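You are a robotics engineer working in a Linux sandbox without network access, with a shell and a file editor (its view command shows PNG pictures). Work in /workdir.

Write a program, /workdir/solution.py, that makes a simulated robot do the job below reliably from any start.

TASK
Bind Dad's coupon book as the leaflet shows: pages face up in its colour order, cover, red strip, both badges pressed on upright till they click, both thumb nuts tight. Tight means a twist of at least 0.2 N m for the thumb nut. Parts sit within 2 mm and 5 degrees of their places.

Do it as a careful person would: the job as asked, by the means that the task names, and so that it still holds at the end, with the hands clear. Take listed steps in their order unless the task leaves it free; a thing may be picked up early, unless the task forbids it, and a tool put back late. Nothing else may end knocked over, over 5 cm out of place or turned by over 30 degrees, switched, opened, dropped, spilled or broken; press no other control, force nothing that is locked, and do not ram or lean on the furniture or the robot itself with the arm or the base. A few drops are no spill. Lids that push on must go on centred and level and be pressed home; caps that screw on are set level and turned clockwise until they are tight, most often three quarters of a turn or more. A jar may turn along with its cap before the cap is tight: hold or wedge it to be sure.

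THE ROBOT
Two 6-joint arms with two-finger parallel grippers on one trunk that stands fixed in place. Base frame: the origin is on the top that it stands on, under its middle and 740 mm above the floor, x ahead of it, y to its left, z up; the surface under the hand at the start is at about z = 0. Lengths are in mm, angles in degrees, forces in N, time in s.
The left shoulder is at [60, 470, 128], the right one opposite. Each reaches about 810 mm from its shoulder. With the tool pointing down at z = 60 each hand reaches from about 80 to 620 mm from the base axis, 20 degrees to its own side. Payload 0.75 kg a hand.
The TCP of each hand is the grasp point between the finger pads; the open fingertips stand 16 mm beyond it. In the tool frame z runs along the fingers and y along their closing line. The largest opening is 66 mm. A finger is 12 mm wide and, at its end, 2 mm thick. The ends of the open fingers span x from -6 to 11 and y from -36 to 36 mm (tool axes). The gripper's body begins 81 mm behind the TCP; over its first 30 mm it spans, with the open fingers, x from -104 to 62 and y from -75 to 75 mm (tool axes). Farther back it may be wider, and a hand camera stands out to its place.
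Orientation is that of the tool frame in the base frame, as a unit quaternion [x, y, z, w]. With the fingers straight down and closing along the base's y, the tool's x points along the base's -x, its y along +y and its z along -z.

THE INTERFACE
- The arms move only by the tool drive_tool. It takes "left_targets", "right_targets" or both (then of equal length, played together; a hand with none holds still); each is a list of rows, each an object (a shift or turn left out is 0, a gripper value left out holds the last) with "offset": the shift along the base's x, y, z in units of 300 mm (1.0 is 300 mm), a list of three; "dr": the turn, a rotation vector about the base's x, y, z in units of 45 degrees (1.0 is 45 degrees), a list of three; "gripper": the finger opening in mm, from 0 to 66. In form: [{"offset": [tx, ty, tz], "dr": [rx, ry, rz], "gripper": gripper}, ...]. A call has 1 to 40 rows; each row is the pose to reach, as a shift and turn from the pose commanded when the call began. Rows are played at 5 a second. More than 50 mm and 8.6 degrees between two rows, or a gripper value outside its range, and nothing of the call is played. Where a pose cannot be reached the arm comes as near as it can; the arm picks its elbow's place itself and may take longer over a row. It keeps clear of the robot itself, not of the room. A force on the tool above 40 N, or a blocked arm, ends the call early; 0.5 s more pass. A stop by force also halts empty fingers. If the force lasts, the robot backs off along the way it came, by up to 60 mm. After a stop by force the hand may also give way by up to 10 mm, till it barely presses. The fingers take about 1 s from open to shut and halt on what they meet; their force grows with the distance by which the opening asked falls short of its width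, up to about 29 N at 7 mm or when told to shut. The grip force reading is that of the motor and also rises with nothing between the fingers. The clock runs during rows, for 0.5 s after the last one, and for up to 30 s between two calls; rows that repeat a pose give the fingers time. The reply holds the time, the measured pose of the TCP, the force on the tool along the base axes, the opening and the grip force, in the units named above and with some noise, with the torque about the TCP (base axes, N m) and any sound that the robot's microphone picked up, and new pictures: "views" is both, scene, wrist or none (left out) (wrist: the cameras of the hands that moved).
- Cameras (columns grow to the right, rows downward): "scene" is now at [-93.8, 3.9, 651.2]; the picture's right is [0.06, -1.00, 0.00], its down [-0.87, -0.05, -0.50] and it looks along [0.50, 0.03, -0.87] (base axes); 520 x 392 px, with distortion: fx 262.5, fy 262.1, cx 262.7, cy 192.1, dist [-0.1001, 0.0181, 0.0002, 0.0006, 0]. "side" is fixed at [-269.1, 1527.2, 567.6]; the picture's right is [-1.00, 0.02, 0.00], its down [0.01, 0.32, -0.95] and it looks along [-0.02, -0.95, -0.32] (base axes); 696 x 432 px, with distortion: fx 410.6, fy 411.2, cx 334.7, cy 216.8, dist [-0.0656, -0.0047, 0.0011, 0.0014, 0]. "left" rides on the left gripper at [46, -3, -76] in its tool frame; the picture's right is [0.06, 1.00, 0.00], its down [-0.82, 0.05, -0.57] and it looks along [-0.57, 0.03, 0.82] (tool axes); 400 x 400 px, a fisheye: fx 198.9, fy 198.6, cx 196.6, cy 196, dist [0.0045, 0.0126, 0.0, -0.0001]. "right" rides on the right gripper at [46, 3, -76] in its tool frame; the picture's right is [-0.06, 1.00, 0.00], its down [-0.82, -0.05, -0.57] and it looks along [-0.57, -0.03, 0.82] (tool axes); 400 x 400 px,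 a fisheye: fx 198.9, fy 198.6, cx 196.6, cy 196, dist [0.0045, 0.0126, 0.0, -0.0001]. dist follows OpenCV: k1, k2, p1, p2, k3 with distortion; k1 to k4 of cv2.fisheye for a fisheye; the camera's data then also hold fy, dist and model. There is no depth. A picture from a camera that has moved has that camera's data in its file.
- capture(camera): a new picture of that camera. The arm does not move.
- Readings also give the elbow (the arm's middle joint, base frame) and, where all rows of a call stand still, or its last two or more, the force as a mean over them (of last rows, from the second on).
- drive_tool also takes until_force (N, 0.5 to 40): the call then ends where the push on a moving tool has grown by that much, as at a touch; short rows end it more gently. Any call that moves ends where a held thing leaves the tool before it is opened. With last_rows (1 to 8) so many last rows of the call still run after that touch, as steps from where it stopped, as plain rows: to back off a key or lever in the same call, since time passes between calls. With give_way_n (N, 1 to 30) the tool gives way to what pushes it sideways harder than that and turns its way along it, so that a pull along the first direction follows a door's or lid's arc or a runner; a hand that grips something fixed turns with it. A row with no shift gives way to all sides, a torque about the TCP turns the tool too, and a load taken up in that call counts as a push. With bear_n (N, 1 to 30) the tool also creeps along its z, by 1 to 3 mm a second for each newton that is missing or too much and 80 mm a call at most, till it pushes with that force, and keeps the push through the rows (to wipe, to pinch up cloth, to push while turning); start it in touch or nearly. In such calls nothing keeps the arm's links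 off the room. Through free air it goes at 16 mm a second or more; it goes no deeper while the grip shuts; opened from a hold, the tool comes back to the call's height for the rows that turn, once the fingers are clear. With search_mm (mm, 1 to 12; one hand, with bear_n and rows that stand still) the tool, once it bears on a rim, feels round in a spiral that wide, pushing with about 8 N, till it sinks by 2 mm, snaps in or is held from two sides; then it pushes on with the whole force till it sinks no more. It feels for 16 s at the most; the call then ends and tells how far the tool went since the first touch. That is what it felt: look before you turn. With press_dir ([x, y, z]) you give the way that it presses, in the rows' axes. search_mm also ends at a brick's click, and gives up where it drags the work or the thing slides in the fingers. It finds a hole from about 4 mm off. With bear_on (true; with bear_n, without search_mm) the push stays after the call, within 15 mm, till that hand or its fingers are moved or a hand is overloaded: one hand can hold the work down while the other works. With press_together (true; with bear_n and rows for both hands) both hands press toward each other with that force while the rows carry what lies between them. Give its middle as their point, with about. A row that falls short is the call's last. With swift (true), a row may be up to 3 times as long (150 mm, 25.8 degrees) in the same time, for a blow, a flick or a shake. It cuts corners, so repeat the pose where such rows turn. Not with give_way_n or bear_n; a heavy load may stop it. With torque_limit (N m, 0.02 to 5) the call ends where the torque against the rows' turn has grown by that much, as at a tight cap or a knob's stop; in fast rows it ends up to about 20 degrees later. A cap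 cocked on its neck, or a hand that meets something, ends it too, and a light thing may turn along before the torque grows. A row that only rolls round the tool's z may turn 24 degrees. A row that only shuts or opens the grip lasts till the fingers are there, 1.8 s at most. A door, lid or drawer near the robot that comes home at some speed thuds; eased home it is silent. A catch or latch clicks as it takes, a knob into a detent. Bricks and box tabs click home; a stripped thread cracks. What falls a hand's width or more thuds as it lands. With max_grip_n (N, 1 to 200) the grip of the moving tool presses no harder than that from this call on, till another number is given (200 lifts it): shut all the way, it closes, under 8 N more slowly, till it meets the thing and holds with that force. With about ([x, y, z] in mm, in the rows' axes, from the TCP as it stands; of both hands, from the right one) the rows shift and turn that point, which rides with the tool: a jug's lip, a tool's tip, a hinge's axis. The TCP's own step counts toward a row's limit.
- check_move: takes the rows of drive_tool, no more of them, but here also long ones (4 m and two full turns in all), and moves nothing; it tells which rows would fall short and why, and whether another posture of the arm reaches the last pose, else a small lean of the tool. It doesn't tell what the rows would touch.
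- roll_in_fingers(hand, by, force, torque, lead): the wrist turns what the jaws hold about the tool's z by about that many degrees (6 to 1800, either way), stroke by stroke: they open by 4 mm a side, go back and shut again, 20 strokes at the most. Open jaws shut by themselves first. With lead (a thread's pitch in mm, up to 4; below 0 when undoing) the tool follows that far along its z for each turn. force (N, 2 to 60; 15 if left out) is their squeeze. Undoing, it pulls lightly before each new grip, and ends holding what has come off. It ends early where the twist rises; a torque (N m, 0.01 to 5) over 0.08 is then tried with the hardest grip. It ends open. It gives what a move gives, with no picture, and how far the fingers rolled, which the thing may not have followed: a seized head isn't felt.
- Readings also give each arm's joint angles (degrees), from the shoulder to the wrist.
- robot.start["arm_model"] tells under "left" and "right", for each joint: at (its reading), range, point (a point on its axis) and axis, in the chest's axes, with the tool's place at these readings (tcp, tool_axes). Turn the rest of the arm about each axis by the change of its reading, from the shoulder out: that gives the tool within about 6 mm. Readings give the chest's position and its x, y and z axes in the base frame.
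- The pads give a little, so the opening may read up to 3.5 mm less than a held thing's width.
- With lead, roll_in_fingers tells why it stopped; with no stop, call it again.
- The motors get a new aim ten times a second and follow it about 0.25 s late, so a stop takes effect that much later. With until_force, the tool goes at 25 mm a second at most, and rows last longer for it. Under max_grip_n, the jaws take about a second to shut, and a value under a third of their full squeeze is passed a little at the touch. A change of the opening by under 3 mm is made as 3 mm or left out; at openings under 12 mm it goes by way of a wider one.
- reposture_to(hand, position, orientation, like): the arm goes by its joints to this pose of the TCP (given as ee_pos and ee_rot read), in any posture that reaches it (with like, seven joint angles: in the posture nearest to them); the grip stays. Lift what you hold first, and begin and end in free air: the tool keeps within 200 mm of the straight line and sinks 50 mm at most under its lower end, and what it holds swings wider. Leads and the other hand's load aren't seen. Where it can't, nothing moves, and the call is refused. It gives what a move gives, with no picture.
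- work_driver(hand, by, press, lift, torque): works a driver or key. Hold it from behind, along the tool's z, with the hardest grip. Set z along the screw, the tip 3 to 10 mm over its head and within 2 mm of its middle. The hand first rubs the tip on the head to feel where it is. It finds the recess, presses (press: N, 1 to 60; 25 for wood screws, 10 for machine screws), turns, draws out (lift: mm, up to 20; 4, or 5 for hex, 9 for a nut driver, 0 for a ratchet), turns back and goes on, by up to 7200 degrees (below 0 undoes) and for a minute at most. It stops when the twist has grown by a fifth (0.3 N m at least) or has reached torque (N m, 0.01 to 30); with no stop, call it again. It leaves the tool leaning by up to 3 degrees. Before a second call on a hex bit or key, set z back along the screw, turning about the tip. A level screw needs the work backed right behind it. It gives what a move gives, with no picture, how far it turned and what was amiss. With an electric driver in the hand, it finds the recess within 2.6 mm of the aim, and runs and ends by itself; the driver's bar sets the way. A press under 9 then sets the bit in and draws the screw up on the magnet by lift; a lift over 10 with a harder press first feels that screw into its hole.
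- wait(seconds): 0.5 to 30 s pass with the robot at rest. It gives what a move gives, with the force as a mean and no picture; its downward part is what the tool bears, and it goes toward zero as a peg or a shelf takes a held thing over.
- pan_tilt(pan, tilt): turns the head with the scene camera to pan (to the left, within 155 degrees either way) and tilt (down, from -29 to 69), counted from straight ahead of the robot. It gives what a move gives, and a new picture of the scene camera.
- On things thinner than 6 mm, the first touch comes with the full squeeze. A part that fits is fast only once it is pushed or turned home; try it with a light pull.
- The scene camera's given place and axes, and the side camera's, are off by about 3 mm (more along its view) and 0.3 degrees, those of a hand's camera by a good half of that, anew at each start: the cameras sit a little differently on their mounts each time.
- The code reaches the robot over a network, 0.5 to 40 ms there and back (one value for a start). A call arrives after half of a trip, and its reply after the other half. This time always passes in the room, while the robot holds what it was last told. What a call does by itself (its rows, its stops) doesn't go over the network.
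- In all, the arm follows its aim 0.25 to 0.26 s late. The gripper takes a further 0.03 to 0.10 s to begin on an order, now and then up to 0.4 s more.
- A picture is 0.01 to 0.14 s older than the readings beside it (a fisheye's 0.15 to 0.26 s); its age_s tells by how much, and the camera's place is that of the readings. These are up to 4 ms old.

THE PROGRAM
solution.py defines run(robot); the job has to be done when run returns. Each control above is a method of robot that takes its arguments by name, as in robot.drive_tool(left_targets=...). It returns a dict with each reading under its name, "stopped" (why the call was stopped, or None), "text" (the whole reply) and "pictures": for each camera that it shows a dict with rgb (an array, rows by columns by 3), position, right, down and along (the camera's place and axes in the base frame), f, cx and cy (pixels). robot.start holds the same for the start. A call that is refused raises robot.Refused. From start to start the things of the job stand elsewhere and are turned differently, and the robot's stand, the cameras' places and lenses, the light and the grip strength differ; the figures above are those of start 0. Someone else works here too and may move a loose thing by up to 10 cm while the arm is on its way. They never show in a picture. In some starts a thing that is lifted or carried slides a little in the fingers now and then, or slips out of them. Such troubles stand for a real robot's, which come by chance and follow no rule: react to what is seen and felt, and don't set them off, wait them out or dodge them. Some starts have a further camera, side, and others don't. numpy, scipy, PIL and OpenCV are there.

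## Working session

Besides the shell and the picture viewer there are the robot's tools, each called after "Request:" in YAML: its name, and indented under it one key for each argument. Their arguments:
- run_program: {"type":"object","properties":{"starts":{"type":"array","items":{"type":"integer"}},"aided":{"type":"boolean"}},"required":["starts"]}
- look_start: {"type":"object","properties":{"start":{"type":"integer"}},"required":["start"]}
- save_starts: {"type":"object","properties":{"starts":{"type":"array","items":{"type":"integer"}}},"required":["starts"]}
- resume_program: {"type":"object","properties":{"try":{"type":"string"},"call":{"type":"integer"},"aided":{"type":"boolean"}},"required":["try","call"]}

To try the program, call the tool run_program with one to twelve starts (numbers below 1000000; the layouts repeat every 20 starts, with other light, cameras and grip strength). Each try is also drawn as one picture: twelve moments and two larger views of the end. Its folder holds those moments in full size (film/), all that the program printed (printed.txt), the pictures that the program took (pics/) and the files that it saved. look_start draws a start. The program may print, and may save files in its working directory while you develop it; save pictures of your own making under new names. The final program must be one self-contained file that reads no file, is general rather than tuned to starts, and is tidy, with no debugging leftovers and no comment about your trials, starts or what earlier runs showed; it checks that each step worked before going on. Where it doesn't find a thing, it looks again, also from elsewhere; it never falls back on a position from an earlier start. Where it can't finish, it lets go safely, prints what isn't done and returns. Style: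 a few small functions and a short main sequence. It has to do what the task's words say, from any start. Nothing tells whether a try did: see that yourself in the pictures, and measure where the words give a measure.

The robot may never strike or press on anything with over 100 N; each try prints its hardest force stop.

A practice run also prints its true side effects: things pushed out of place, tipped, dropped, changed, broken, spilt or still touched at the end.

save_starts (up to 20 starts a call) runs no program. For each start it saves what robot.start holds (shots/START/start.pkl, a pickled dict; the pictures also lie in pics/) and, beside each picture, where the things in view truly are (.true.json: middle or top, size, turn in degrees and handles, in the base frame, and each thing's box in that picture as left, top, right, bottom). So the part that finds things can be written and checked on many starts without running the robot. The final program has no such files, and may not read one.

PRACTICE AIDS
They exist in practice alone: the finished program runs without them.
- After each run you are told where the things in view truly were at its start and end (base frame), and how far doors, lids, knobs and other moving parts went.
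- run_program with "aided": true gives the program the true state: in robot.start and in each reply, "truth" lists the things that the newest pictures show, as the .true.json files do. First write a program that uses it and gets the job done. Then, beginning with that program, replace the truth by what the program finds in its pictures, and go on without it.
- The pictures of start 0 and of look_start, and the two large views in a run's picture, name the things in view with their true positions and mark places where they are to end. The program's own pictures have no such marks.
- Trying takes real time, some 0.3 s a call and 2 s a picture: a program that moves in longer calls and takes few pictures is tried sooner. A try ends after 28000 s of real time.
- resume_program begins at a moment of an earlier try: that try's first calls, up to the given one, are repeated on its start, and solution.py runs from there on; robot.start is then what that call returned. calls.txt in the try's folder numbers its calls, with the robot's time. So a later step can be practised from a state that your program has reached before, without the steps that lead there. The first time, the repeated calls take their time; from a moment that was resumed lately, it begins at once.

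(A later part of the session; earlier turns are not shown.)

View /workdir/v/c.png

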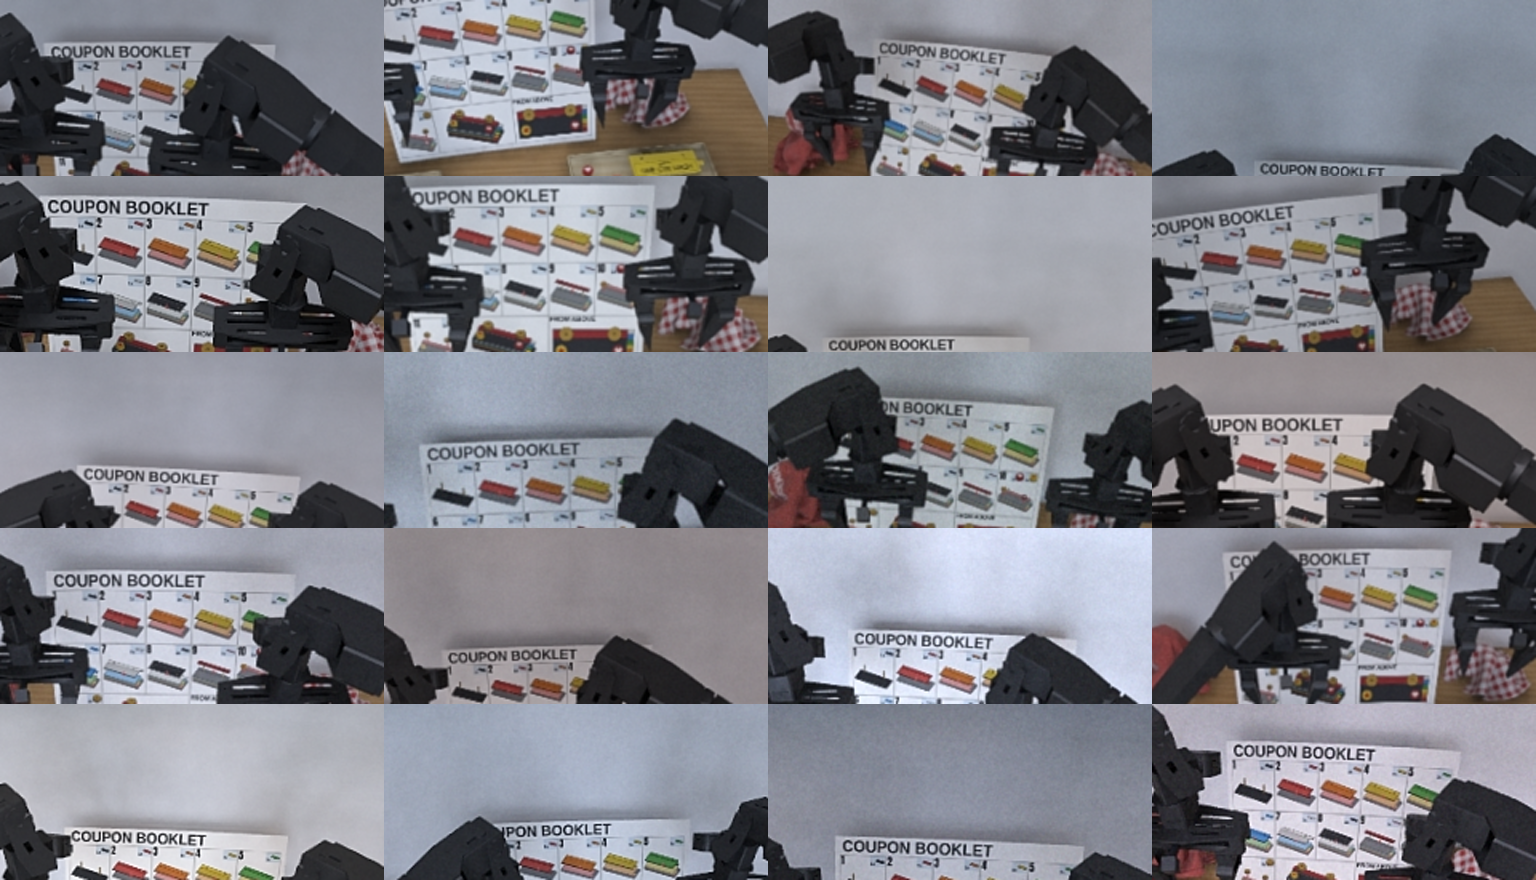

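```bash
cd /workdir && wc -l src/p?.py && cat src/p1.py src/p2.py
```

```text
  180 src/p1.py
  168 src/p2.py
  240 src/p3.py
  174 src/p4.py
  294 src/p5.py
 1056 total
"""Bind the coupon book: six pages, cover, strip, two badges and two thumb nuts.

The head camera finds the flat parts. Each arm then works out its own errors from
hand-camera pictures of them, and measures every part again before, while and after
it handles it. Poses are 4x4 matrices in the base frame, in mm and degrees. A part's
pose is that of the middle of its top face, a hand's that of its fingertips, z up.
"""
from contextlib import suppress
from dataclasses import dataclass

import cv2
import numpy as np
from numpy.linalg import inv, norm
from scipy.spatial.transform import Rotation


class Trouble(Exception):
    """A step did not work."""


# ---------------------------------------------------------------- geometry

def pose(six):
    """Pose(s) from a shift and a rotation vector."""
    six = np.array(six, float)
    matrix = np.tile(np.eye(4), six.shape[:-1] + (1, 1))
    matrix[..., :3, :3] = Rotation.from_rotvec(six[..., 3:], degrees=True).as_matrix()
    matrix[..., :3, 3] = six[..., :3]
    return matrix


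def at(x=0, y=0, z=0, yaw=0):
    return pose([x, y, z, 0, 0, yaw])


def gap(to, start):
    """Shift and rotation vector that lead from one pose to another."""
    turn = Rotation.from_matrix((to @ inv(start))[..., :3, :3]).as_rotvec(degrees=True)
    return np.concatenate([to[..., :3, 3] - start[..., :3, 3], turn], -1)


def yaw_of(place):
    return np.degrees(np.arctan2(place[1, 0], place[0, 0]))


def level(place):
    return at(*place[:3, 3], yaw_of(place))


def carry(place, points):
    return np.asarray(points, float) @ place[:3, :3].T + place[:3, 3]


def unit(vectors):
    return vectors / norm(vectors, axis=-1, keepdims=True)


def adjust(errors, values, spread, scales):
    """Robust least squares, for values that are expected within spread of zero."""
    prior = np.asarray(spread, float) ** -2
    for scale in scales:
        now = errors(values)
        slope = np.array([errors(values + step) - now for step in np.eye(len(values)) / 1e3]) * 1e3
        weighted = slope / (1 + (now / scale) ** 2)
        values = values - np.linalg.solve(weighted @ slope.T + np.diag(prior),
                                          weighted @ now + prior * values)
    return values


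# ------------------------------------------------------------------- parts

def rectangle(length, width):
    return np.array([(-1, -1), (1, -1), (1, 1), (-1, 1)]) * (length / 2, width / 2)


def rosette(radii):
    """Polygon with corners at these distances from its middle, the first one along x."""
    angle = np.linspace(0, 2 * np.pi, len(radii), endpoint=False)
    return np.c_[np.cos(angle), np.sin(angle)] * np.array(radii)[:, None]


BADGE, NUT, BORE = rosette([11] * 36), rosette([12.8] * 36), rosette([2.8] * 12)
STAR = rosette([8, 3.3] * 5)
LOBE = np.array([(5.5, 1.5), (6, 3), (5.7, 4.8), (4.7, 6), (3.2, 6.7), (1.6, 6.6), (0, 5.6)])
HEART = np.vstack([(4.1, 0), LOBE, (-5.6, 0), LOBE[::-1] * (1, -1)])
PAGE_ORDER = "red", "orange", "yellow", "green", "blue", "white"
TABLE, TRAY, RACK, STUD_TOP, POST_TOP = 0, 6, 18, 33, 47
POSTS = (-45, 20), (45, 20)


@dataclass(eq=False)
class Part:
    name: str
    colour: str
    outline: np.ndarray
    thickness: float
    rest: float                 # height of what it is laid out on
    seat: np.ndarray            # its place in the book, whose spine is toward y and tabs toward x
    symmetry: float = 180       # the turn after which its shape repeats
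    mark: np.ndarray = None     # outline of the emblem or hole of a small part, upright along x
    tint: tuple = None          # how the mark differs from the face in red, green and blue
    place: np.ndarray = None    # where it was last seen
    clicked: bool = False

    @property
    def width(self):
        return np.ptp(self.outline[:, 1])

    @property
    def gape(self):
        """An opening of the fingers that clears the part."""
        return min(self.width + 10, 66)

    @property
    def small(self):
        return self.mark is not None

    @property
    def travel(self):
        """How far above its seat the part meets the tip of its posts or stud."""
        return (STUD_TOP if "badge" in self.name else POST_TOP) + self.thickness - self.seat[2, 3]

    def lift(self, seat):
        """How far above a seat the part is at its highest hole."""
        holes = [(0, 0, 0)] if self.small else [(x, y - self.seat[1, 3], 0) for x, y in POSTS]
        return carry(self.place, holes)[:, 2].max() - seat[2, 3]

    def askew(self, seat):
        return abs((gap(self.place, seat)[5] + self.symmetry / 2) % self.symmetry - self.symmetry / 2)

    def corners(self, margin=0):
        flat = self.outline + margin * np.sign(self.outline)
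        return carry(self.place, np.pad(flat, ((0, 0), (0, 1))))


def make_parts():
    board = Part("back board", "black", rectangle(152, 58), 8, TABLE, at(6, 0, 8))
    leaves = [Part(colour + " page", colour, rectangle(140, 58), 3, RACK, at(z=11 + 3 * index))
              for index, colour in enumerate(PAGE_ORDER)]
    leaves += [Part("cover", "black", rectangle(140, 58), 3, RACK, at(z=29)),
               Part("strip", "red", rectangle(140, 16), 5, RACK, at(0, 20, 34))]
    badges = [Part("star badge", "yellow", BADGE, 9, TRAY, at(-54, -12, 38, 90), 72, STAR, (1, -1, 0)),
              Part("heart badge", "red", BADGE, 9, TRAY, at(54, -12, 38, 90), 360, HEART, (0, 1, 0))]
    nuts = [Part(name, "brass", NUT, 14, TRAY, at(*post, 48), 1, BORE, (-1, 0, 0))
            for name, post in zip(("first thumb nut", "second thumb nut"), POSTS)]
    return board, leaves, badges, nuts


class Book:
    """The parts that are in place, and those that are not yet."""

    def __init__(self, parts):
        self.bound, self.loose = [], parts
        self.site = at(235, np.mean([part.place[1, 3] for part in parts if not part.small]) / 4, 0, 180)

    @property
    def sheets(self):
        return [part for part in self.bound if not part.small]

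    @property
    def fittings(self):
        return [part for part in self.bound if part.small]

    def under(self, part):
        return next(sheet for sheet in self.sheets if sheet.seat[2, 3] == part.seat[2, 3] - part.thickness)

    def mask(self, view, wanted):
        """Keep the badges and nuts that are on from being taken for another part."""
        for part in self.fittings:
            if part is not wanted:
                view.hide(np.vstack([part.corners(2), part.corners(2) - (0, 0, part.thickness)]))

    def seat(self, part, sheet=None):
        """Where a part belongs, going by where a sheet, or else the top one, was last seen."""
        if not self.bound:
            return self.site @ part.seat
        sheet = sheet or self.sheets[-1]
        return level(sheet.place) @ inv(sheet.seat) @ part.seat


# ------------------------------------------------------------------ vision

# log(red / green), log(blue / green) and log(brightness) of things, plain and with sheen
COLOURS = {
    "red": [(1.05, 0.03, 4.2), (0.84, 0, 4.4), (0.5, 0.05, 4.85)],
    "orange": [(0.47, -0.78, 4.6), (0.42, -0.58, 4.95)],
    "yellow": [(0.11, -0.95, 4.7), (0.1, -0.58, 5.2)],
    "green": [(-0.55, -0.6, 4.5), (-0.36, -0.38, 4.9)],
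    "blue": [(-0.62, 0.4, 4.8), (-0.4, 0.33, 5.1)],
    "white": [(-0.02, 0.06, 4.9), (-0.02, 0.06, 5.25)],
    "black": [(-0.02, 0.08, 3.8), (0, 0.1, 4.3)],
    "brass": [(0.23, -0.82, 4.1), (0.17, -0.77, 4.9)],
    "mat": [(-0.25, -0.07, 4.35), (-0.18, -0.05, 4.85)],
    "wood": [(0.12, -0.22, 4.2), (0.08, -0.14, 4.9), (0.25, -0.36, 4.7)],
}
LOOK_ALIKES = {"brass": ["yellow", "orange"], "yellow": ["brass"], "orange": ["brass"], "black": ["white"]}


def likeness(rgb, colour):
    """From 1 where pixels clearly have this colour to -1 where they clearly have another."""
    log = np.log(np.maximum(rgb, 0) + 10)
    tone = np.stack([log[..., 0] - log[..., 1], log[..., 2] - log[..., 1], log.mean(-1)], -1)
    own, other = (np.min([norm((tone - sample) * (1, 1, 0.3), axis=-1)
                          for name in names for sample in COLOURS[name]], 0)
                  for names in ([colour], set(COLOURS) - {colour, *LOOK_ALIKES.get(colour, [])}))
    return np.clip(3 * (other - own) / (other + own), -1, 1)


@dataclass
class View:
    """A picture, the pose of its camera, and which of its pixels show the room."""
    picture: dict
    camera: np.ndarray
    clear: np.ndarray
    joints: np.ndarray = None

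    def pixels(self, points):
        return project(self.picture, carry(inv(self.camera), points))

    def sample(self, pixels):
        u, v = np.moveaxis(pixels.astype(np.float32), -1, 0)
        return (cv2.remap(self.picture["rgb"].astype(np.float32), u, v, cv2.INTER_CUBIC),
                cv2.remap(self.clear, u, v, cv2.INTER_NEAREST))

    def hide(self, corners):
        cv2.fillConvexPoly(self.clear, cv2.convexHull(self.pixels(corners).round().astype(np.int32)), 0)


def project(picture, points):
    """Pixels of points that are given in the camera's frame."""
    off_axis, k = norm(points[..., :2], axis=-1, keepdims=True) + 1e-9, picture["dist"]
    r = np.arctan2(off_axis, points[..., 2:])
    if picture["model"] != "fisheye":
        r = np.tan(r)
    bent = points[..., :2] / off_axis * (r + k[0] * r ** 3 + k[1] * r ** 5)
    return bent * (picture["f"], picture["fy"]) + (picture["cx"], picture["cy"])


def camera_of(picture):
    axes = np.array([picture["right"], picture["down"], picture["along"]]).T
    return pose([*picture["position"], *Rotation.from_matrix(axes).as_rotvec(degrees=True)])


def grid(reach, step):
    """Points that cover a square or rectangle round the origin, as rows and columns."""
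    x, y = np.meshgrid(*(np.arange(-n, n + 1) * step for n in np.broadcast_to(reach, 2) // step))
    return np.stack([x, y, 0 * x], -1)


def stencil(polygon, yaw, reach, step):
    """How much of each cell of a grid a turned polygon covers."""
    cells = 2 * (reach // step) + 1
    fine = np.zeros((cells * 5,) * 2, np.float32)
    corners = polygon @ at(yaw=yaw)[:2, :2].T * 5 / step + len(fine) // 2
    cv2.fillPoly(fine, [corners.round().astype(np.int32)], 1)
    return cv2.resize(fine, (cells, cells), interpolation=cv2.INTER_AREA)


def spot(view, part, near, reach):
    """The rough pose of what looks most like the part within reach of a pose."""
    step, half = (1, 18) if part.small else (2, 90)
    points, inner = grid(np.add(reach, half), step), slice(half // step, -half // step)
    rgb, clear = view.sample(view.pixels(carry(near, points)))
    colour = (likeness(rgb, part.colour) * clear).astype(np.float32)
    if part.small:
        shade = (np.log(rgb[10:-10, 10:-10].clip(0) + 10) @ part.tint).astype(np.float32)
    matches = []
    for yaw in np.arange(-part.symmetry / 2, part.symmetry / 2, 12 if part.small else 3):
        inside = stencil(part.outline, yaw, half, step)
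        outside = cv2.dilate(inside, np.ones((7, 7))) - inside
        scores = cv2.matchTemplate(colour, inside / inside.sum() - outside / outside.sum(), cv2.TM_CCORR) / 2
        if part.small:
            mark = stencil(part.mark, yaw, half - 10, step)
            shape = cv2.matchTemplate(shade, mark, cv2.TM_CCOEFF_NORMED)
            strength = cv2.matchTemplate(shade, mark, cv2.TM_CCOEFF) / mark.sum()
            scores = (scores + np.minimum(shape, 6 * strength) * clear[inner, inner]) / 2
        _, score, _, (column, row) = cv2.minMaxLoc(scores)
        matches.append((score, *points[inner, inner][row, column], yaw))
    return near @ at(*max(matches)[1:])


def rim(polygon):
    """Points along a polygon, equally many on each side, and its outward direction at each."""
    points, outward, count = [], [], 120 // len(polygon)
    for start, side in zip(polygon, np.roll(polygon, -1, 0) - polygon):
        shares = np.linspace(0, 1, min(count, int(norm(side) / 2) + 1) + 2)[1:-1]
        points += [(*(start + side * share), 0) for share in shares]
        outward += [(side[1], -side[0], 0)] * len(shares)
    return np.array(points), unit(np.array(outward))


class Edges:
    """Where the edges of a thing truly run, looked for across the expected ones by reach pixels.

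    A good edge is sharp, is no thin printed line, and is where the thing's colour ends.
    """

    def __init__(self, view, place, points, outward, colour, reach):
        pixels = view.pixels(carry(place, points))
        along = unit(view.pixels(carry(place, points + np.cross(outward, (0, 0, 0.1)))) - pixels)
        across, steps = along[:, ::-1] * (1, -1), np.arange(-reach - 5, reach + 5, 0.25)
        path = pixels[:, None] + across[:, None] * steps[:, None]
        rgb, clear = zip(*(view.sample(path + along[:, None] * side) for side in (-1, 0, 1)))
        rgb, clear = np.mean(rgb, 0), np.all(clear, 0)
        sharp = norm(fall(rgb, 3, 3), axis=2)
        lasting = np.minimum(norm(fall(rgb, 10, 10), axis=2), norm(fall(rgb, 5, 8 + reach), axis=2))
        like = likeness(rgb, colour)
        merit = (np.tanh(np.minimum(sharp, lasting) / 30)
                 + 0.4 * np.minimum(fall(like, 5, 5), fall(like, 5, 8 + reach)))
        before, after = np.roll(sharp, 1, 1), np.roll(sharp, -1, 1)
        peaks = (sharp > np.maximum(before, after)) & (merit > 0.3) & (abs(steps) <= reach) & clear
        exact = np.where(peaks, steps + (after - before) / (2 * sharp - before - after).clip(1e-6) / 8, 100)
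        found = exact[np.arange(len(points)), (100 * peaks + merit - 0.7 * (steps / reach) ** 2).argmax(1)]
        shown = clear[:, abs(steps) <= 3].all(1)
        self.view, self.points, self.across = view, points[shown], across[shown]
        self.pixels = (pixels + across * found[:, None])[shown]

    def misses(self, place):
        """By how many pixels the edges of the thing at this place miss those that were found."""
        return ((self.view.pixels(carry(place, self.points)) - self.pixels) * self.across).sum(1)


def fall(rows, behind, ahead):
    return np.roll(rows, behind, 1) - np.roll(rows, -ahead, 1)


def trace(view, part, place, reach):
    """The part's edges that show crisply: its mark, and its rim where the side below is hidden."""
    points, outward = rim(part.outline)
    far = (((inv(place) @ view.camera)[:3, 3] - points) * outward).sum(1) < 0
    edges = [(points[far], outward[far])] + ([rim(part.mark[::-1])] if part.small else [])
    return Edges(view, place, *np.concatenate(edges, 1), part.colour, reach)


def refine(view, part, guess, spread):
    """Fit the part's edges to the picture. Gives the share of them that fit, and the pose."""
    fits = []
    for reaches in (4, 3, 2), (12, 8, 4, 2):
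        change = np.zeros(6)
        for reach in reaches:
            edges = trace(view, part, guess @ pose(change), reach)
            change = adjust(lambda six: edges.misses(guess @ pose(six)),
                            change, spread, (reach / 2, reach / 4, reach / 6))
        place = guess @ pose(change)
        fits.append(((abs(edges.misses(place)) < 1).sum() / max(len(edges.points), 30), place))
    return max(fits, key=lambda fit: fit[0])
```

```bash
cd /workdir && cat src/p3.py src/p4.py
```

```text
# -------------------------------------------------------------------- arms

REAL_JOINTS = [0, 1, 3, 4, 5, 6]
TIPS = pose([0, 0, 16, 0, 180, 0])                    # the hand's frame in the tool's
DRAG = np.array([0.11, 0.7, 0.5, 0.18, 0.2, 0.2])     # how far friction holds each joint back
RUN_UP = np.array([1.2, -1.8, -1.6, 2, 2, 2])         # the joints' way into an exact stop
FINGER = np.array([(-13, -2, -1), (3, -2, -1), (-13, 4, -1), (-26, 22, 51),
                   (-33, 60, 71), (28, -2, 66), (28, 0, 91), (28, 60, 91)])
# Likely size of an arm's errors: its stand, its joints' zeros, their sag, its camera's mount
ERROR_SPREAD = np.array([[6, 6, 6, 0.5, 0.5, 0.5], [3] * 6, [0.05, 0.3, 0.3, 0.05, 0.2, 0.05],
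                         [2, 2, 3, 0.35, 0.25, 0.25]])
CRUISE = 70
STIFFNESS = 0.8     # N for each mm by which the hand is held off its aim


class Arm:
    """One arm with its gripper and camera, and a model of where they truly are."""

    def __init__(self, robot, hand):
        self.robot, self.hand, self.side = robot, hand, 1 if hand == "left" else -1
        model, chest = robot.start["arm_model"][hand], np.array(robot.start["chest position"])
        self.zero, self.range, points, axes = (np.array(model[key], float)[REAL_JOINTS]
                                               for key in ("at", "range", "point", "axis"))
        self.shoulder = points[1] + chest
        self.rest = at(*self.shoulder[:2], 214) @ at(240)
        self.twists = np.zeros((6, 4, 4))
        self.twists[:, :3, :3] = np.cross(np.eye(3), unit(axes)[:, None])
        self.twists[:, :3, 3] = np.cross(points + chest, unit(axes))
        turn = Rotation.from_matrix(np.transpose(model["tool_axes"]))
        self.home = pose([*(model["tcp"] + chest), *turn.as_rotvec(degrees=True)]) @ TIPS
        self.errors, self.drag, self.lead = np.zeros((4, 6)), np.zeros(6), np.zeros(6)
        self.read(robot.start)
        self.goal, self.aim = self.joints, level(self.place) @ inv(TIPS)
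        self.mount = inv(self.place) @ camera_of(robot.start["pictures"][hand])
        self.held = None        # pose of the part in the fingers, in the hand's frame
        self.torques = [0.1]    # what the wrist has read while it turned, mostly its own friction
        self.clicks, self.other = 0, None

    def nominal(self, joints):
        """The hand's pose as the robot reads it."""
        place = np.eye(4)
        for twist, angle in zip(self.twists, np.radians(joints - self.zero).T[..., None, None]):
            place = place @ (np.eye(4) + np.sin(angle) * twist + (1 - np.cos(angle)) * twist @ twist)
        return place @ self.home

    def actual(self, joints):
        """The hand's pose with the arm's errors."""
        stand, zeros, sag, _ = self.errors
        return pose(stand) @ self.nominal(joints + zeros + sag * (80 - joints[..., 2:3]) / 40)

    def solve(self, target, joints, model):
        """The joint angles near the given ones that bring the hand to a pose, or None."""
        for _ in range(30):
            error = gap(target, model(joints + np.eye(7, 6, -1) / 1e3))
            if abs(error[0]).max() < 1e-3:
                return joints
            step = np.linalg.lstsq((error[0] - error[1:]).T * 1e3, error[0], rcond=None)[0]
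            joints = joints + step * min(1, 15 / abs(step).max())
        return None

    def posture(self, place):
        """Rough joint angles for a pose with the fingers down."""
        x, y, _ = place[:3, 3] - self.shoulder
        swing = np.degrees(np.arctan2(-self.side * y, x))
        return np.array([swing, 10, 80, 0, 90, (swing + self.side * yaw_of(place) + 180) % 360 - 180])

    def joints_for(self, place):
        joints = self.solve(place, self.posture(place), self.actual)
        if joints is None or np.any(joints != joints.clip(*(self.range + (4, -4)).T)):
            raise Trouble(f"{place[:3, 3].round()} is out of the {self.hand} arm's reach")
        return joints

    def wrist(self, place):
        """How far anticlockwise of its middle the wrist is at a pose."""
        return self.side * self.posture(place)[5]

    def handiest(self, place):
        """A pose or its half turn, whichever needs less roll of the wrist."""
        return place @ at(yaw=180 * (abs(self.wrist(place)) > 90))

    def read(self, reply):
        self.reply, self.opening = reply, reply[self.hand + "_opening"]
        turn = Rotation.from_quat(reply[self.hand + "_ee_rot"]).as_rotvec(degrees=True)
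        coarse = np.array(reply[self.hand + "_joint angles"])[REAL_JOINTS]
        fine = self.solve(pose([*reply[self.hand + "_ee_pos"], *turn]) @ TIPS, coarse, self.nominal)
        self.joints = coarse if fine is None else fine

    @property
    def place(self):
        return self.actual(self.joints)

    @property
    def push(self):
        return self.reply[self.hand + "_ft_force"][2]

    def camera(self, joints):
        return self.actual(joints) @ self.mount @ pose(self.errors[3])

    def look(self):
        """Take a picture, with the fingers and the lens's rim masked out."""
        self.play([self.goal], views="wrist")
        picture = self.reply["pictures"][self.hand]
        view = View(picture, self.camera(self.joints), np.zeros(picture["rgb"].shape[:2], np.uint8),
                    self.joints)
        cv2.circle(view.clear, (round(picture["cx"]), round(picture["cy"])), 214, 1, -1)
        for side in (1, -1):
            view.hide(carry(self.place, (FINGER + (0, self.opening / 2, 0)) * (1, side, 1)))
        return view

    def look_from(self, place):
        """Take a picture with open fingers from a pose, or from as near to it as the arm reaches."""
        out = (place[:3, 3] - self.shoulder)[:2]
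        self.travel(at(*unit(out) * np.clip(norm(out), 170, 600 - place[2, 3] / 2) - out) @ place, gripper=66)
        return self.look()

    def play(self, path, gripper=None, moving=True, **options):
        """Take the joints along a path, aiming ahead of each by its drag and by its lead."""
        for first in range(0, len(path), 40):
            start, rows = self.aim, []
            for joints in path[first:first + 40]:
                self.drag = np.clip(self.drag + 2 * moving * (joints - self.goal), -DRAG, DRAG)
                self.goal, self.aim = joints, self.nominal(joints + self.drag + self.lead) @ inv(TIPS)
                step = gap(self.aim, start)
                rows.append({"offset": list(step[:3] / 300), "dr": list(step[3:] / 45)})
            if gripper is not None:
                rows[0]["gripper"] = gripper
            try:
                self.read(self.robot.drive_tool(**{self.hand + "_targets": rows}, **options))
            except self.robot.Refused as refusal:
                self.goal, self.aim = self.joints, start
                raise Trouble(refusal) from refusal
            heard = str(self.reply.get("heard"))
            self.clicks += heard.count("snap") + heard.count("click") - heard.count("pop")
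            if stop := self.reply["stopped"]:
                self.goal, self.aim = self.joints, self.nominal(self.joints) @ inv(TIPS)
                raise Trouble(stop.split(";")[0])

    def learn(self, share):
        """Allow for this share of the last miss in the moves to come."""
        miss = share * (self.goal - self.joints)
        self.goal, self.lead = self.goal - miss, self.lead + miss

    def stay(self, joints):
        """Keep to some joint angles while the wrist works: friction lets go then, so aim against the drift."""
        self.goal, self.drag, self.lead = joints, np.zeros(6), self.lead + joints - self.joints

    def line(self, start, target, stride):
        """Joint angles along a straight way of the hand, with the wrist kept in its range."""
        origin, end = self.actual(start)[:3, 3], self.joints_for(target)
        tenths = self.actual(np.linspace(start, end, 11))
        swing = max(*abs(end - start), *norm(gap(tenths[1:], tenths[:-1])[:, 3:], axis=1) * 10)
        count = int(max(norm(target[:3, 3] - origin) / stride, swing / 7)) + 1
        path = []
        for share in np.arange(1, count + 1) / count:
            joints = start + share * (end - start)
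            place = self.actual(joints)
            place[:3, 3] = origin + share * (target[:3, 3] - origin)
            straight = self.solve(place, joints, self.actual)
            path.append(joints if straight is None else straight)
        return path

    def move(self, *targets, stride=22, **options):
        path = [self.goal]
        for target in targets:
            path += self.line(path[-1], target, stride)
        self.play(path[1:] + path[-1:], **options)

    def rise(self, height, stride=4, **options):
        """Go straight up, or down if the height is below zero."""
        self.move(at(z=height) @ self.actual(self.goal), stride=stride, **options)

    def travel(self, target, **options):
        """Go to a pose by a way that is above everything on the table."""
        ends = [at(z=CRUISE - place[2, 3]) @ place
                for place in (self.actual(self.goal), target) if place[2, 3] < CRUISE]
        self.move(*ends, target, **options)
        self.learn(0.5)

    def settle(self, target, within):
        """Stop exactly at a pose. Joints that stick make no small steps, so each try has a run-up."""
        self.move(target)
        joints = self.goal
        for attempt in range(12):
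            self.play([joints + RUN_UP * share
                       for share in (0.5, 1, 1, 0.6, 0.35, 0.2, 0.1, 0.04, 0, 0, 0)])
            x, y, z, *turn = gap(target, self.place)
            note("   settle", np.array([x, y, z, *turn]))
            if norm([x, y, z / 5, turn[2] * 0.8]) < within * (1 + attempt / 8):
                return
            self.learn(0.4 if attempt else 0.8)
        raise Trouble(f"the {self.hand} hand does not come to rest where it should")

    def sink(self, height):
        """Go straight down to a height, or until something holds the hand up."""
        lags = []
        while (way := self.place[2, 3] - height) > 1.5:
            lags.append(gap(self.place, self.actual(self.goal))[2])
            note("   sink", way, lags[-1], self.push)
            if lags[-1] > lags[0] + 4.5 or self.push > 12:
                return
            self.rise(-min(way, 14), 3)

    def bear(self, force):
        """Press straight down with a force, by aiming beyond the touch the way that the joints give."""
        depth = (force - self.push) / STIFFNESS
        heights = self.actual(self.joints + np.eye(7, 6, -1) / 1e3)[:, 2, 3]
        slope = (heights[1:] - heights[0]) * 1e3
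        end = self.goal - depth * slope / (slope @ slope)
        self.play(np.linspace(self.goal, end, int(abs(depth) / 4) + 2), moving=False)
        note("   bear", force, self.reply[self.hand + "_ft_force"], self.place[:3, 3])

    def ease(self):
        """Stop pressing, without lifting off."""
        if self.push > 7:
            self.play(np.linspace(self.goal, self.joints, 4), moving=False)
            note("   ease", self.reply[self.hand + "_ft_force"], self.place[:3, 3])

    def roll(self, angle):
        """Turn the wrist clockwise."""
        end = self.goal - (0, 0, 0, 0, 0, self.side * angle)
        self.play([*np.linspace(self.goal, end, abs(angle) // 16 + 3)[1:], end])

    def twist(self, angle):
        """Turn what the fingers hold clockwise. Gives the torque that it resists with."""
        self.roll(angle)
        self.torques.append(self.reply[self.hand + "_torque"][2])
        return self.torques[-1] - np.median(self.torques)

    def grip(self, opening):
        self.play([self.goal] * 4, gripper=opening)

    @property
    def parked(self):
        return norm(gap(self.place, self.rest)[:3]) < 40

    def park(self):
        if not self.parked:
            self.travel(self.rest)


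# ----------------------------------------------------------- finding things

LYING = np.array([5, 5, 1, 0.3, 0.3, 10])       # leeway of a pose that is being refined
UNSURE = np.array([20, 20, 20, 6, 6, 10])
LEVEL = np.array([20, 20, 10, 0.3, 0.3, 10])
TABLE_MIDDLE, TABLE_REACH = (310, 0), (180, 560)
PADS = np.array([(x, y, 0) for x in (-6, -4, -2) for y in (-33, 33)])


def calibrate(arm, views, parts):
    """Fit the arm's errors so that its views agree on the parts and on the open fingertips."""
    sightings = []
    for view in views:
        for index, part in enumerate(parts):
            if norm(part.place[:2, 3] - view.camera[:2, 3]) < 240:
                share, place = refine(view, part, spot(view, part, part.place, 70), UNSURE)
                if share > 0.7:
                    sightings.append((trace(view, part, place, 2), index))
        view.clear[:] = 1
        sightings.append((Edges(view, arm.actual(view.joints), PADS, unit(PADS * (0, -1, 0)), "black", 12), None))

    def errors(values):
        arm.errors = values[:24].reshape(4, 6)
        places = [part.place @ at(*shift) for part, shift in zip(parts, values[24:].reshape(-1, 4))]
        for view in views:
            view.camera = arm.camera(view.joints)
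        return np.concatenate([edges.misses(arm.actual(edges.view.joints) if index is None else places[index])
                               for edges, index in sightings])

    spread = np.r_[ERROR_SPREAD.ravel(), (8, 8, 0.1, 3) * len(parts)]
    values = adjust(errors, 0 * spread, spread, (30, 20, 10, 5, 3, 2, 1, 1, 0.5, 0.5))
    fitting = abs(errors(values)) < 1
    note("cal", arm.hand, len(sightings), len(fitting), fitting.mean(), arm.errors.ravel())
    return fitting.sum() > 600 and fitting.mean() > 0.6


def tour(arm, parts):
    """Views of the arm's side of the table and of its middle, with the hand turned every way."""
    side = arm.side
    x, y = np.mean([part.place[:2, 3] for part in parts if part.place[1, 3] * side > 0], 0)
    for place in (at(x, y, 190), at(x, y, 100, 80 * side), at(260, 60 * side, 150, 70 * side),
                  at(280, 0, 120), at(300, 60 * side, 130, -90 * side),
                  at(x - 30, y - 50 * side, 140, -175 * side), at(x, y, 100, -80 * side)):
        yield arm.look_from(place)


def head_view(robot):
    picture = robot.pan_tilt(pan=0, tilt=62)["pictures"]["scene"]
    return View(picture, camera_of(picture), np.ones(picture["rgb"].shape[:2], np.uint8))


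def contrast(view, place):
    """How much print shows round a place."""
    return view.sample(view.pixels(carry(place, grid((30, 6), 1))))[0].std((0, 1)).sum()


def overview(view, parts):
    """Find the parts roughly. Of the two black ones, the cover is that with the print."""
    board, cover = (part for part in parts if part.colour == "black")
    for order in parts, parts[1:] + parts[:1]:
        view.clear[:] = 1
        for part in order:
            place = spot(view, part, at(*TABLE_MIDDLE, part.rest + part.thickness), TABLE_REACH)
            part.place = at(*place[:3, 3]) if part.small else place
            view.hide(part.corners(8))
            note("scene", part.name, part.place)
        if contrast(view, cover.place) > contrast(view, board.place):
            return


def survey(arms, parts):
    """Find the parts, and let each arm learn its errors from the sheets."""
    sheets = [part for part in parts if not part.small]
    for arm in arms:
        arm.park()
    for arm in arms:
        for _ in range(3):
            overview(head_view(arm.robot), parts)
            learnt = calibrate(arm, list(tour(arm, sheets[1:])), sheets)
            arm.errors *= learnt
            arm.park()
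            if learnt:
                break
        else:
            raise Trouble(f"the {arm.hand} hand's camera does not show the parts")


def sight(view, part, reach, spread):
    """Look for a part at and near its last place. If it shows clearly, note its place."""
    fits = []
    for guess in part.place, spot(view, part, part.place, reach):
        share, place = refine(view, part, guess, spread)
        rgb, clear = view.sample(view.pixels(carry(place, rim(0.8 * part.outline)[:1])))
        note("  see", part.name, (likeness(rgb, part.colour) * clear).mean(), share, place, gap(place, part.place))
        if share > 0.6 and (likeness(rgb, part.colour) * clear).sum() > -0.7 * clear.sum():
            fits.append((share, place))
    if fits:
        _, part.place = max(fits, key=lambda fit: fit[0])
    return bool(fits)


def right_way_round(views, part):
    """Of a sheet's pose and its half turn, that with the posts at the spine or the print below it."""
    def evidence(view, place):
        if part.name == "back board":
            tips = np.vstack([grid(2, 1) + (*post, POST_TOP - 3) for post in POSTS])
            rgb, clear = view.sample(view.pixels(carry(place @ inv(part.seat), tips)))
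            return ((likeness(rgb, "brass") + 1) * clear).mean()
        return contrast(view, place @ at(0, -17 - part.seat[1, 3]))

    note("  facing", [[round(float(evidence(view, place)), 2) for view in views] for place in (part.place, part.place @ at(yaw=180))])
    return max(part.place, part.place @ at(yaw=180), key=lambda place: sum(evidence(view, place) for view in views))


def measure(arm, part, book):
    """Measure a part's pose in two views that cross. Tells whether it was near its last place."""
    spread, sightings = LEVEL if part.small else UNSURE, []
    for yaw, shift in (90, 35), (0, 10), (45, 25), (135, 0):
        part.place = level(part.place)
        view = arm.look_from(arm.handiest(part.place @ at(yaw=yaw)) @ at(shift, 0, 55))
        book.mask(view, part)
        if sight(view, part, 60, spread):
            sightings = sightings[-1:] + [trace(view, part, part.place, 2)]
        if len(sightings) == 2:
            def misses(six):
                return np.concatenate([edges.misses(part.place @ pose(six)) for edges in sightings])
            change = adjust(misses, np.zeros(6), spread, (10, 5, 2, 1, 0.5))
            note(" measured", part.name, np.mean(abs(misses(change)) < 1), (part.place @ pose(change))[:3, 3], yaw_of(part.place @ pose(change)), (part.place @ pose(change))[2, :2] * 57.3)
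            if np.mean(abs(misses(change)) < 1) > 0.6:
                part.place = part.place @ pose(change)
                if np.ptp(part.corners()[:, 2]) < 4:
                    part.place = level(part.place)
                if not part.small:
                    part.place = right_way_round([edges.view for edges in sightings], part)
                return True
    return False


def locate(arm, part, book):
    """Measure a part. If it has moved, look for it from higher up and with the head camera."""
    height = part.seat[2, 3] if part in book.bound else TRAY + part.thickness
    last = at(*part.place[:2, 3], height)
    others = book.loose if part in book.bound else book.loose + book.bound
    ruled_out = [other.corners(5) for other in others if other is not part]
    for attempt in range(6):
        if measure(arm, part, book):
            return
        if attempt % 2:
            arm.park()
            view, near, reach = head_view(arm.robot), at(*TABLE_MIDDLE, height), np.add(TABLE_REACH, 60)
        else:
            view, near, reach = arm.look_from(arm.handiest(last @ at(z=170, yaw=30 * attempt))), last, 140
        for corners in ruled_out * (attempt != 2):
            view.hide(corners)
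        part.place = spot(view, part, near, reach)
        note("SEARCH", part.name, part.place)
        ruled_out.append(part.corners())
    part.place = last
    raise Trouble(f"the {part.name} is not to be seen")


def locate_book(arm, book):
    """Measure the book by its top sheet, or by its badges once both are on."""
    if len(book.fittings) < 2:
        return locate(arm, book.sheets[-1], book)
    star, heart = book.fittings[:2]
    for badge in star, heart:
        locate(arm, badge, book)
    x, y = gap(heart.place, star.place)[:2]
    middle = at(*(star.place + heart.place)[:3, 3] / 2, np.degrees(np.arctan2(y, x)))
    for part in book.bound:
        part.place = middle @ at(*-(star.seat + heart.seat)[:3, 3] / 2) @ part.seat
```

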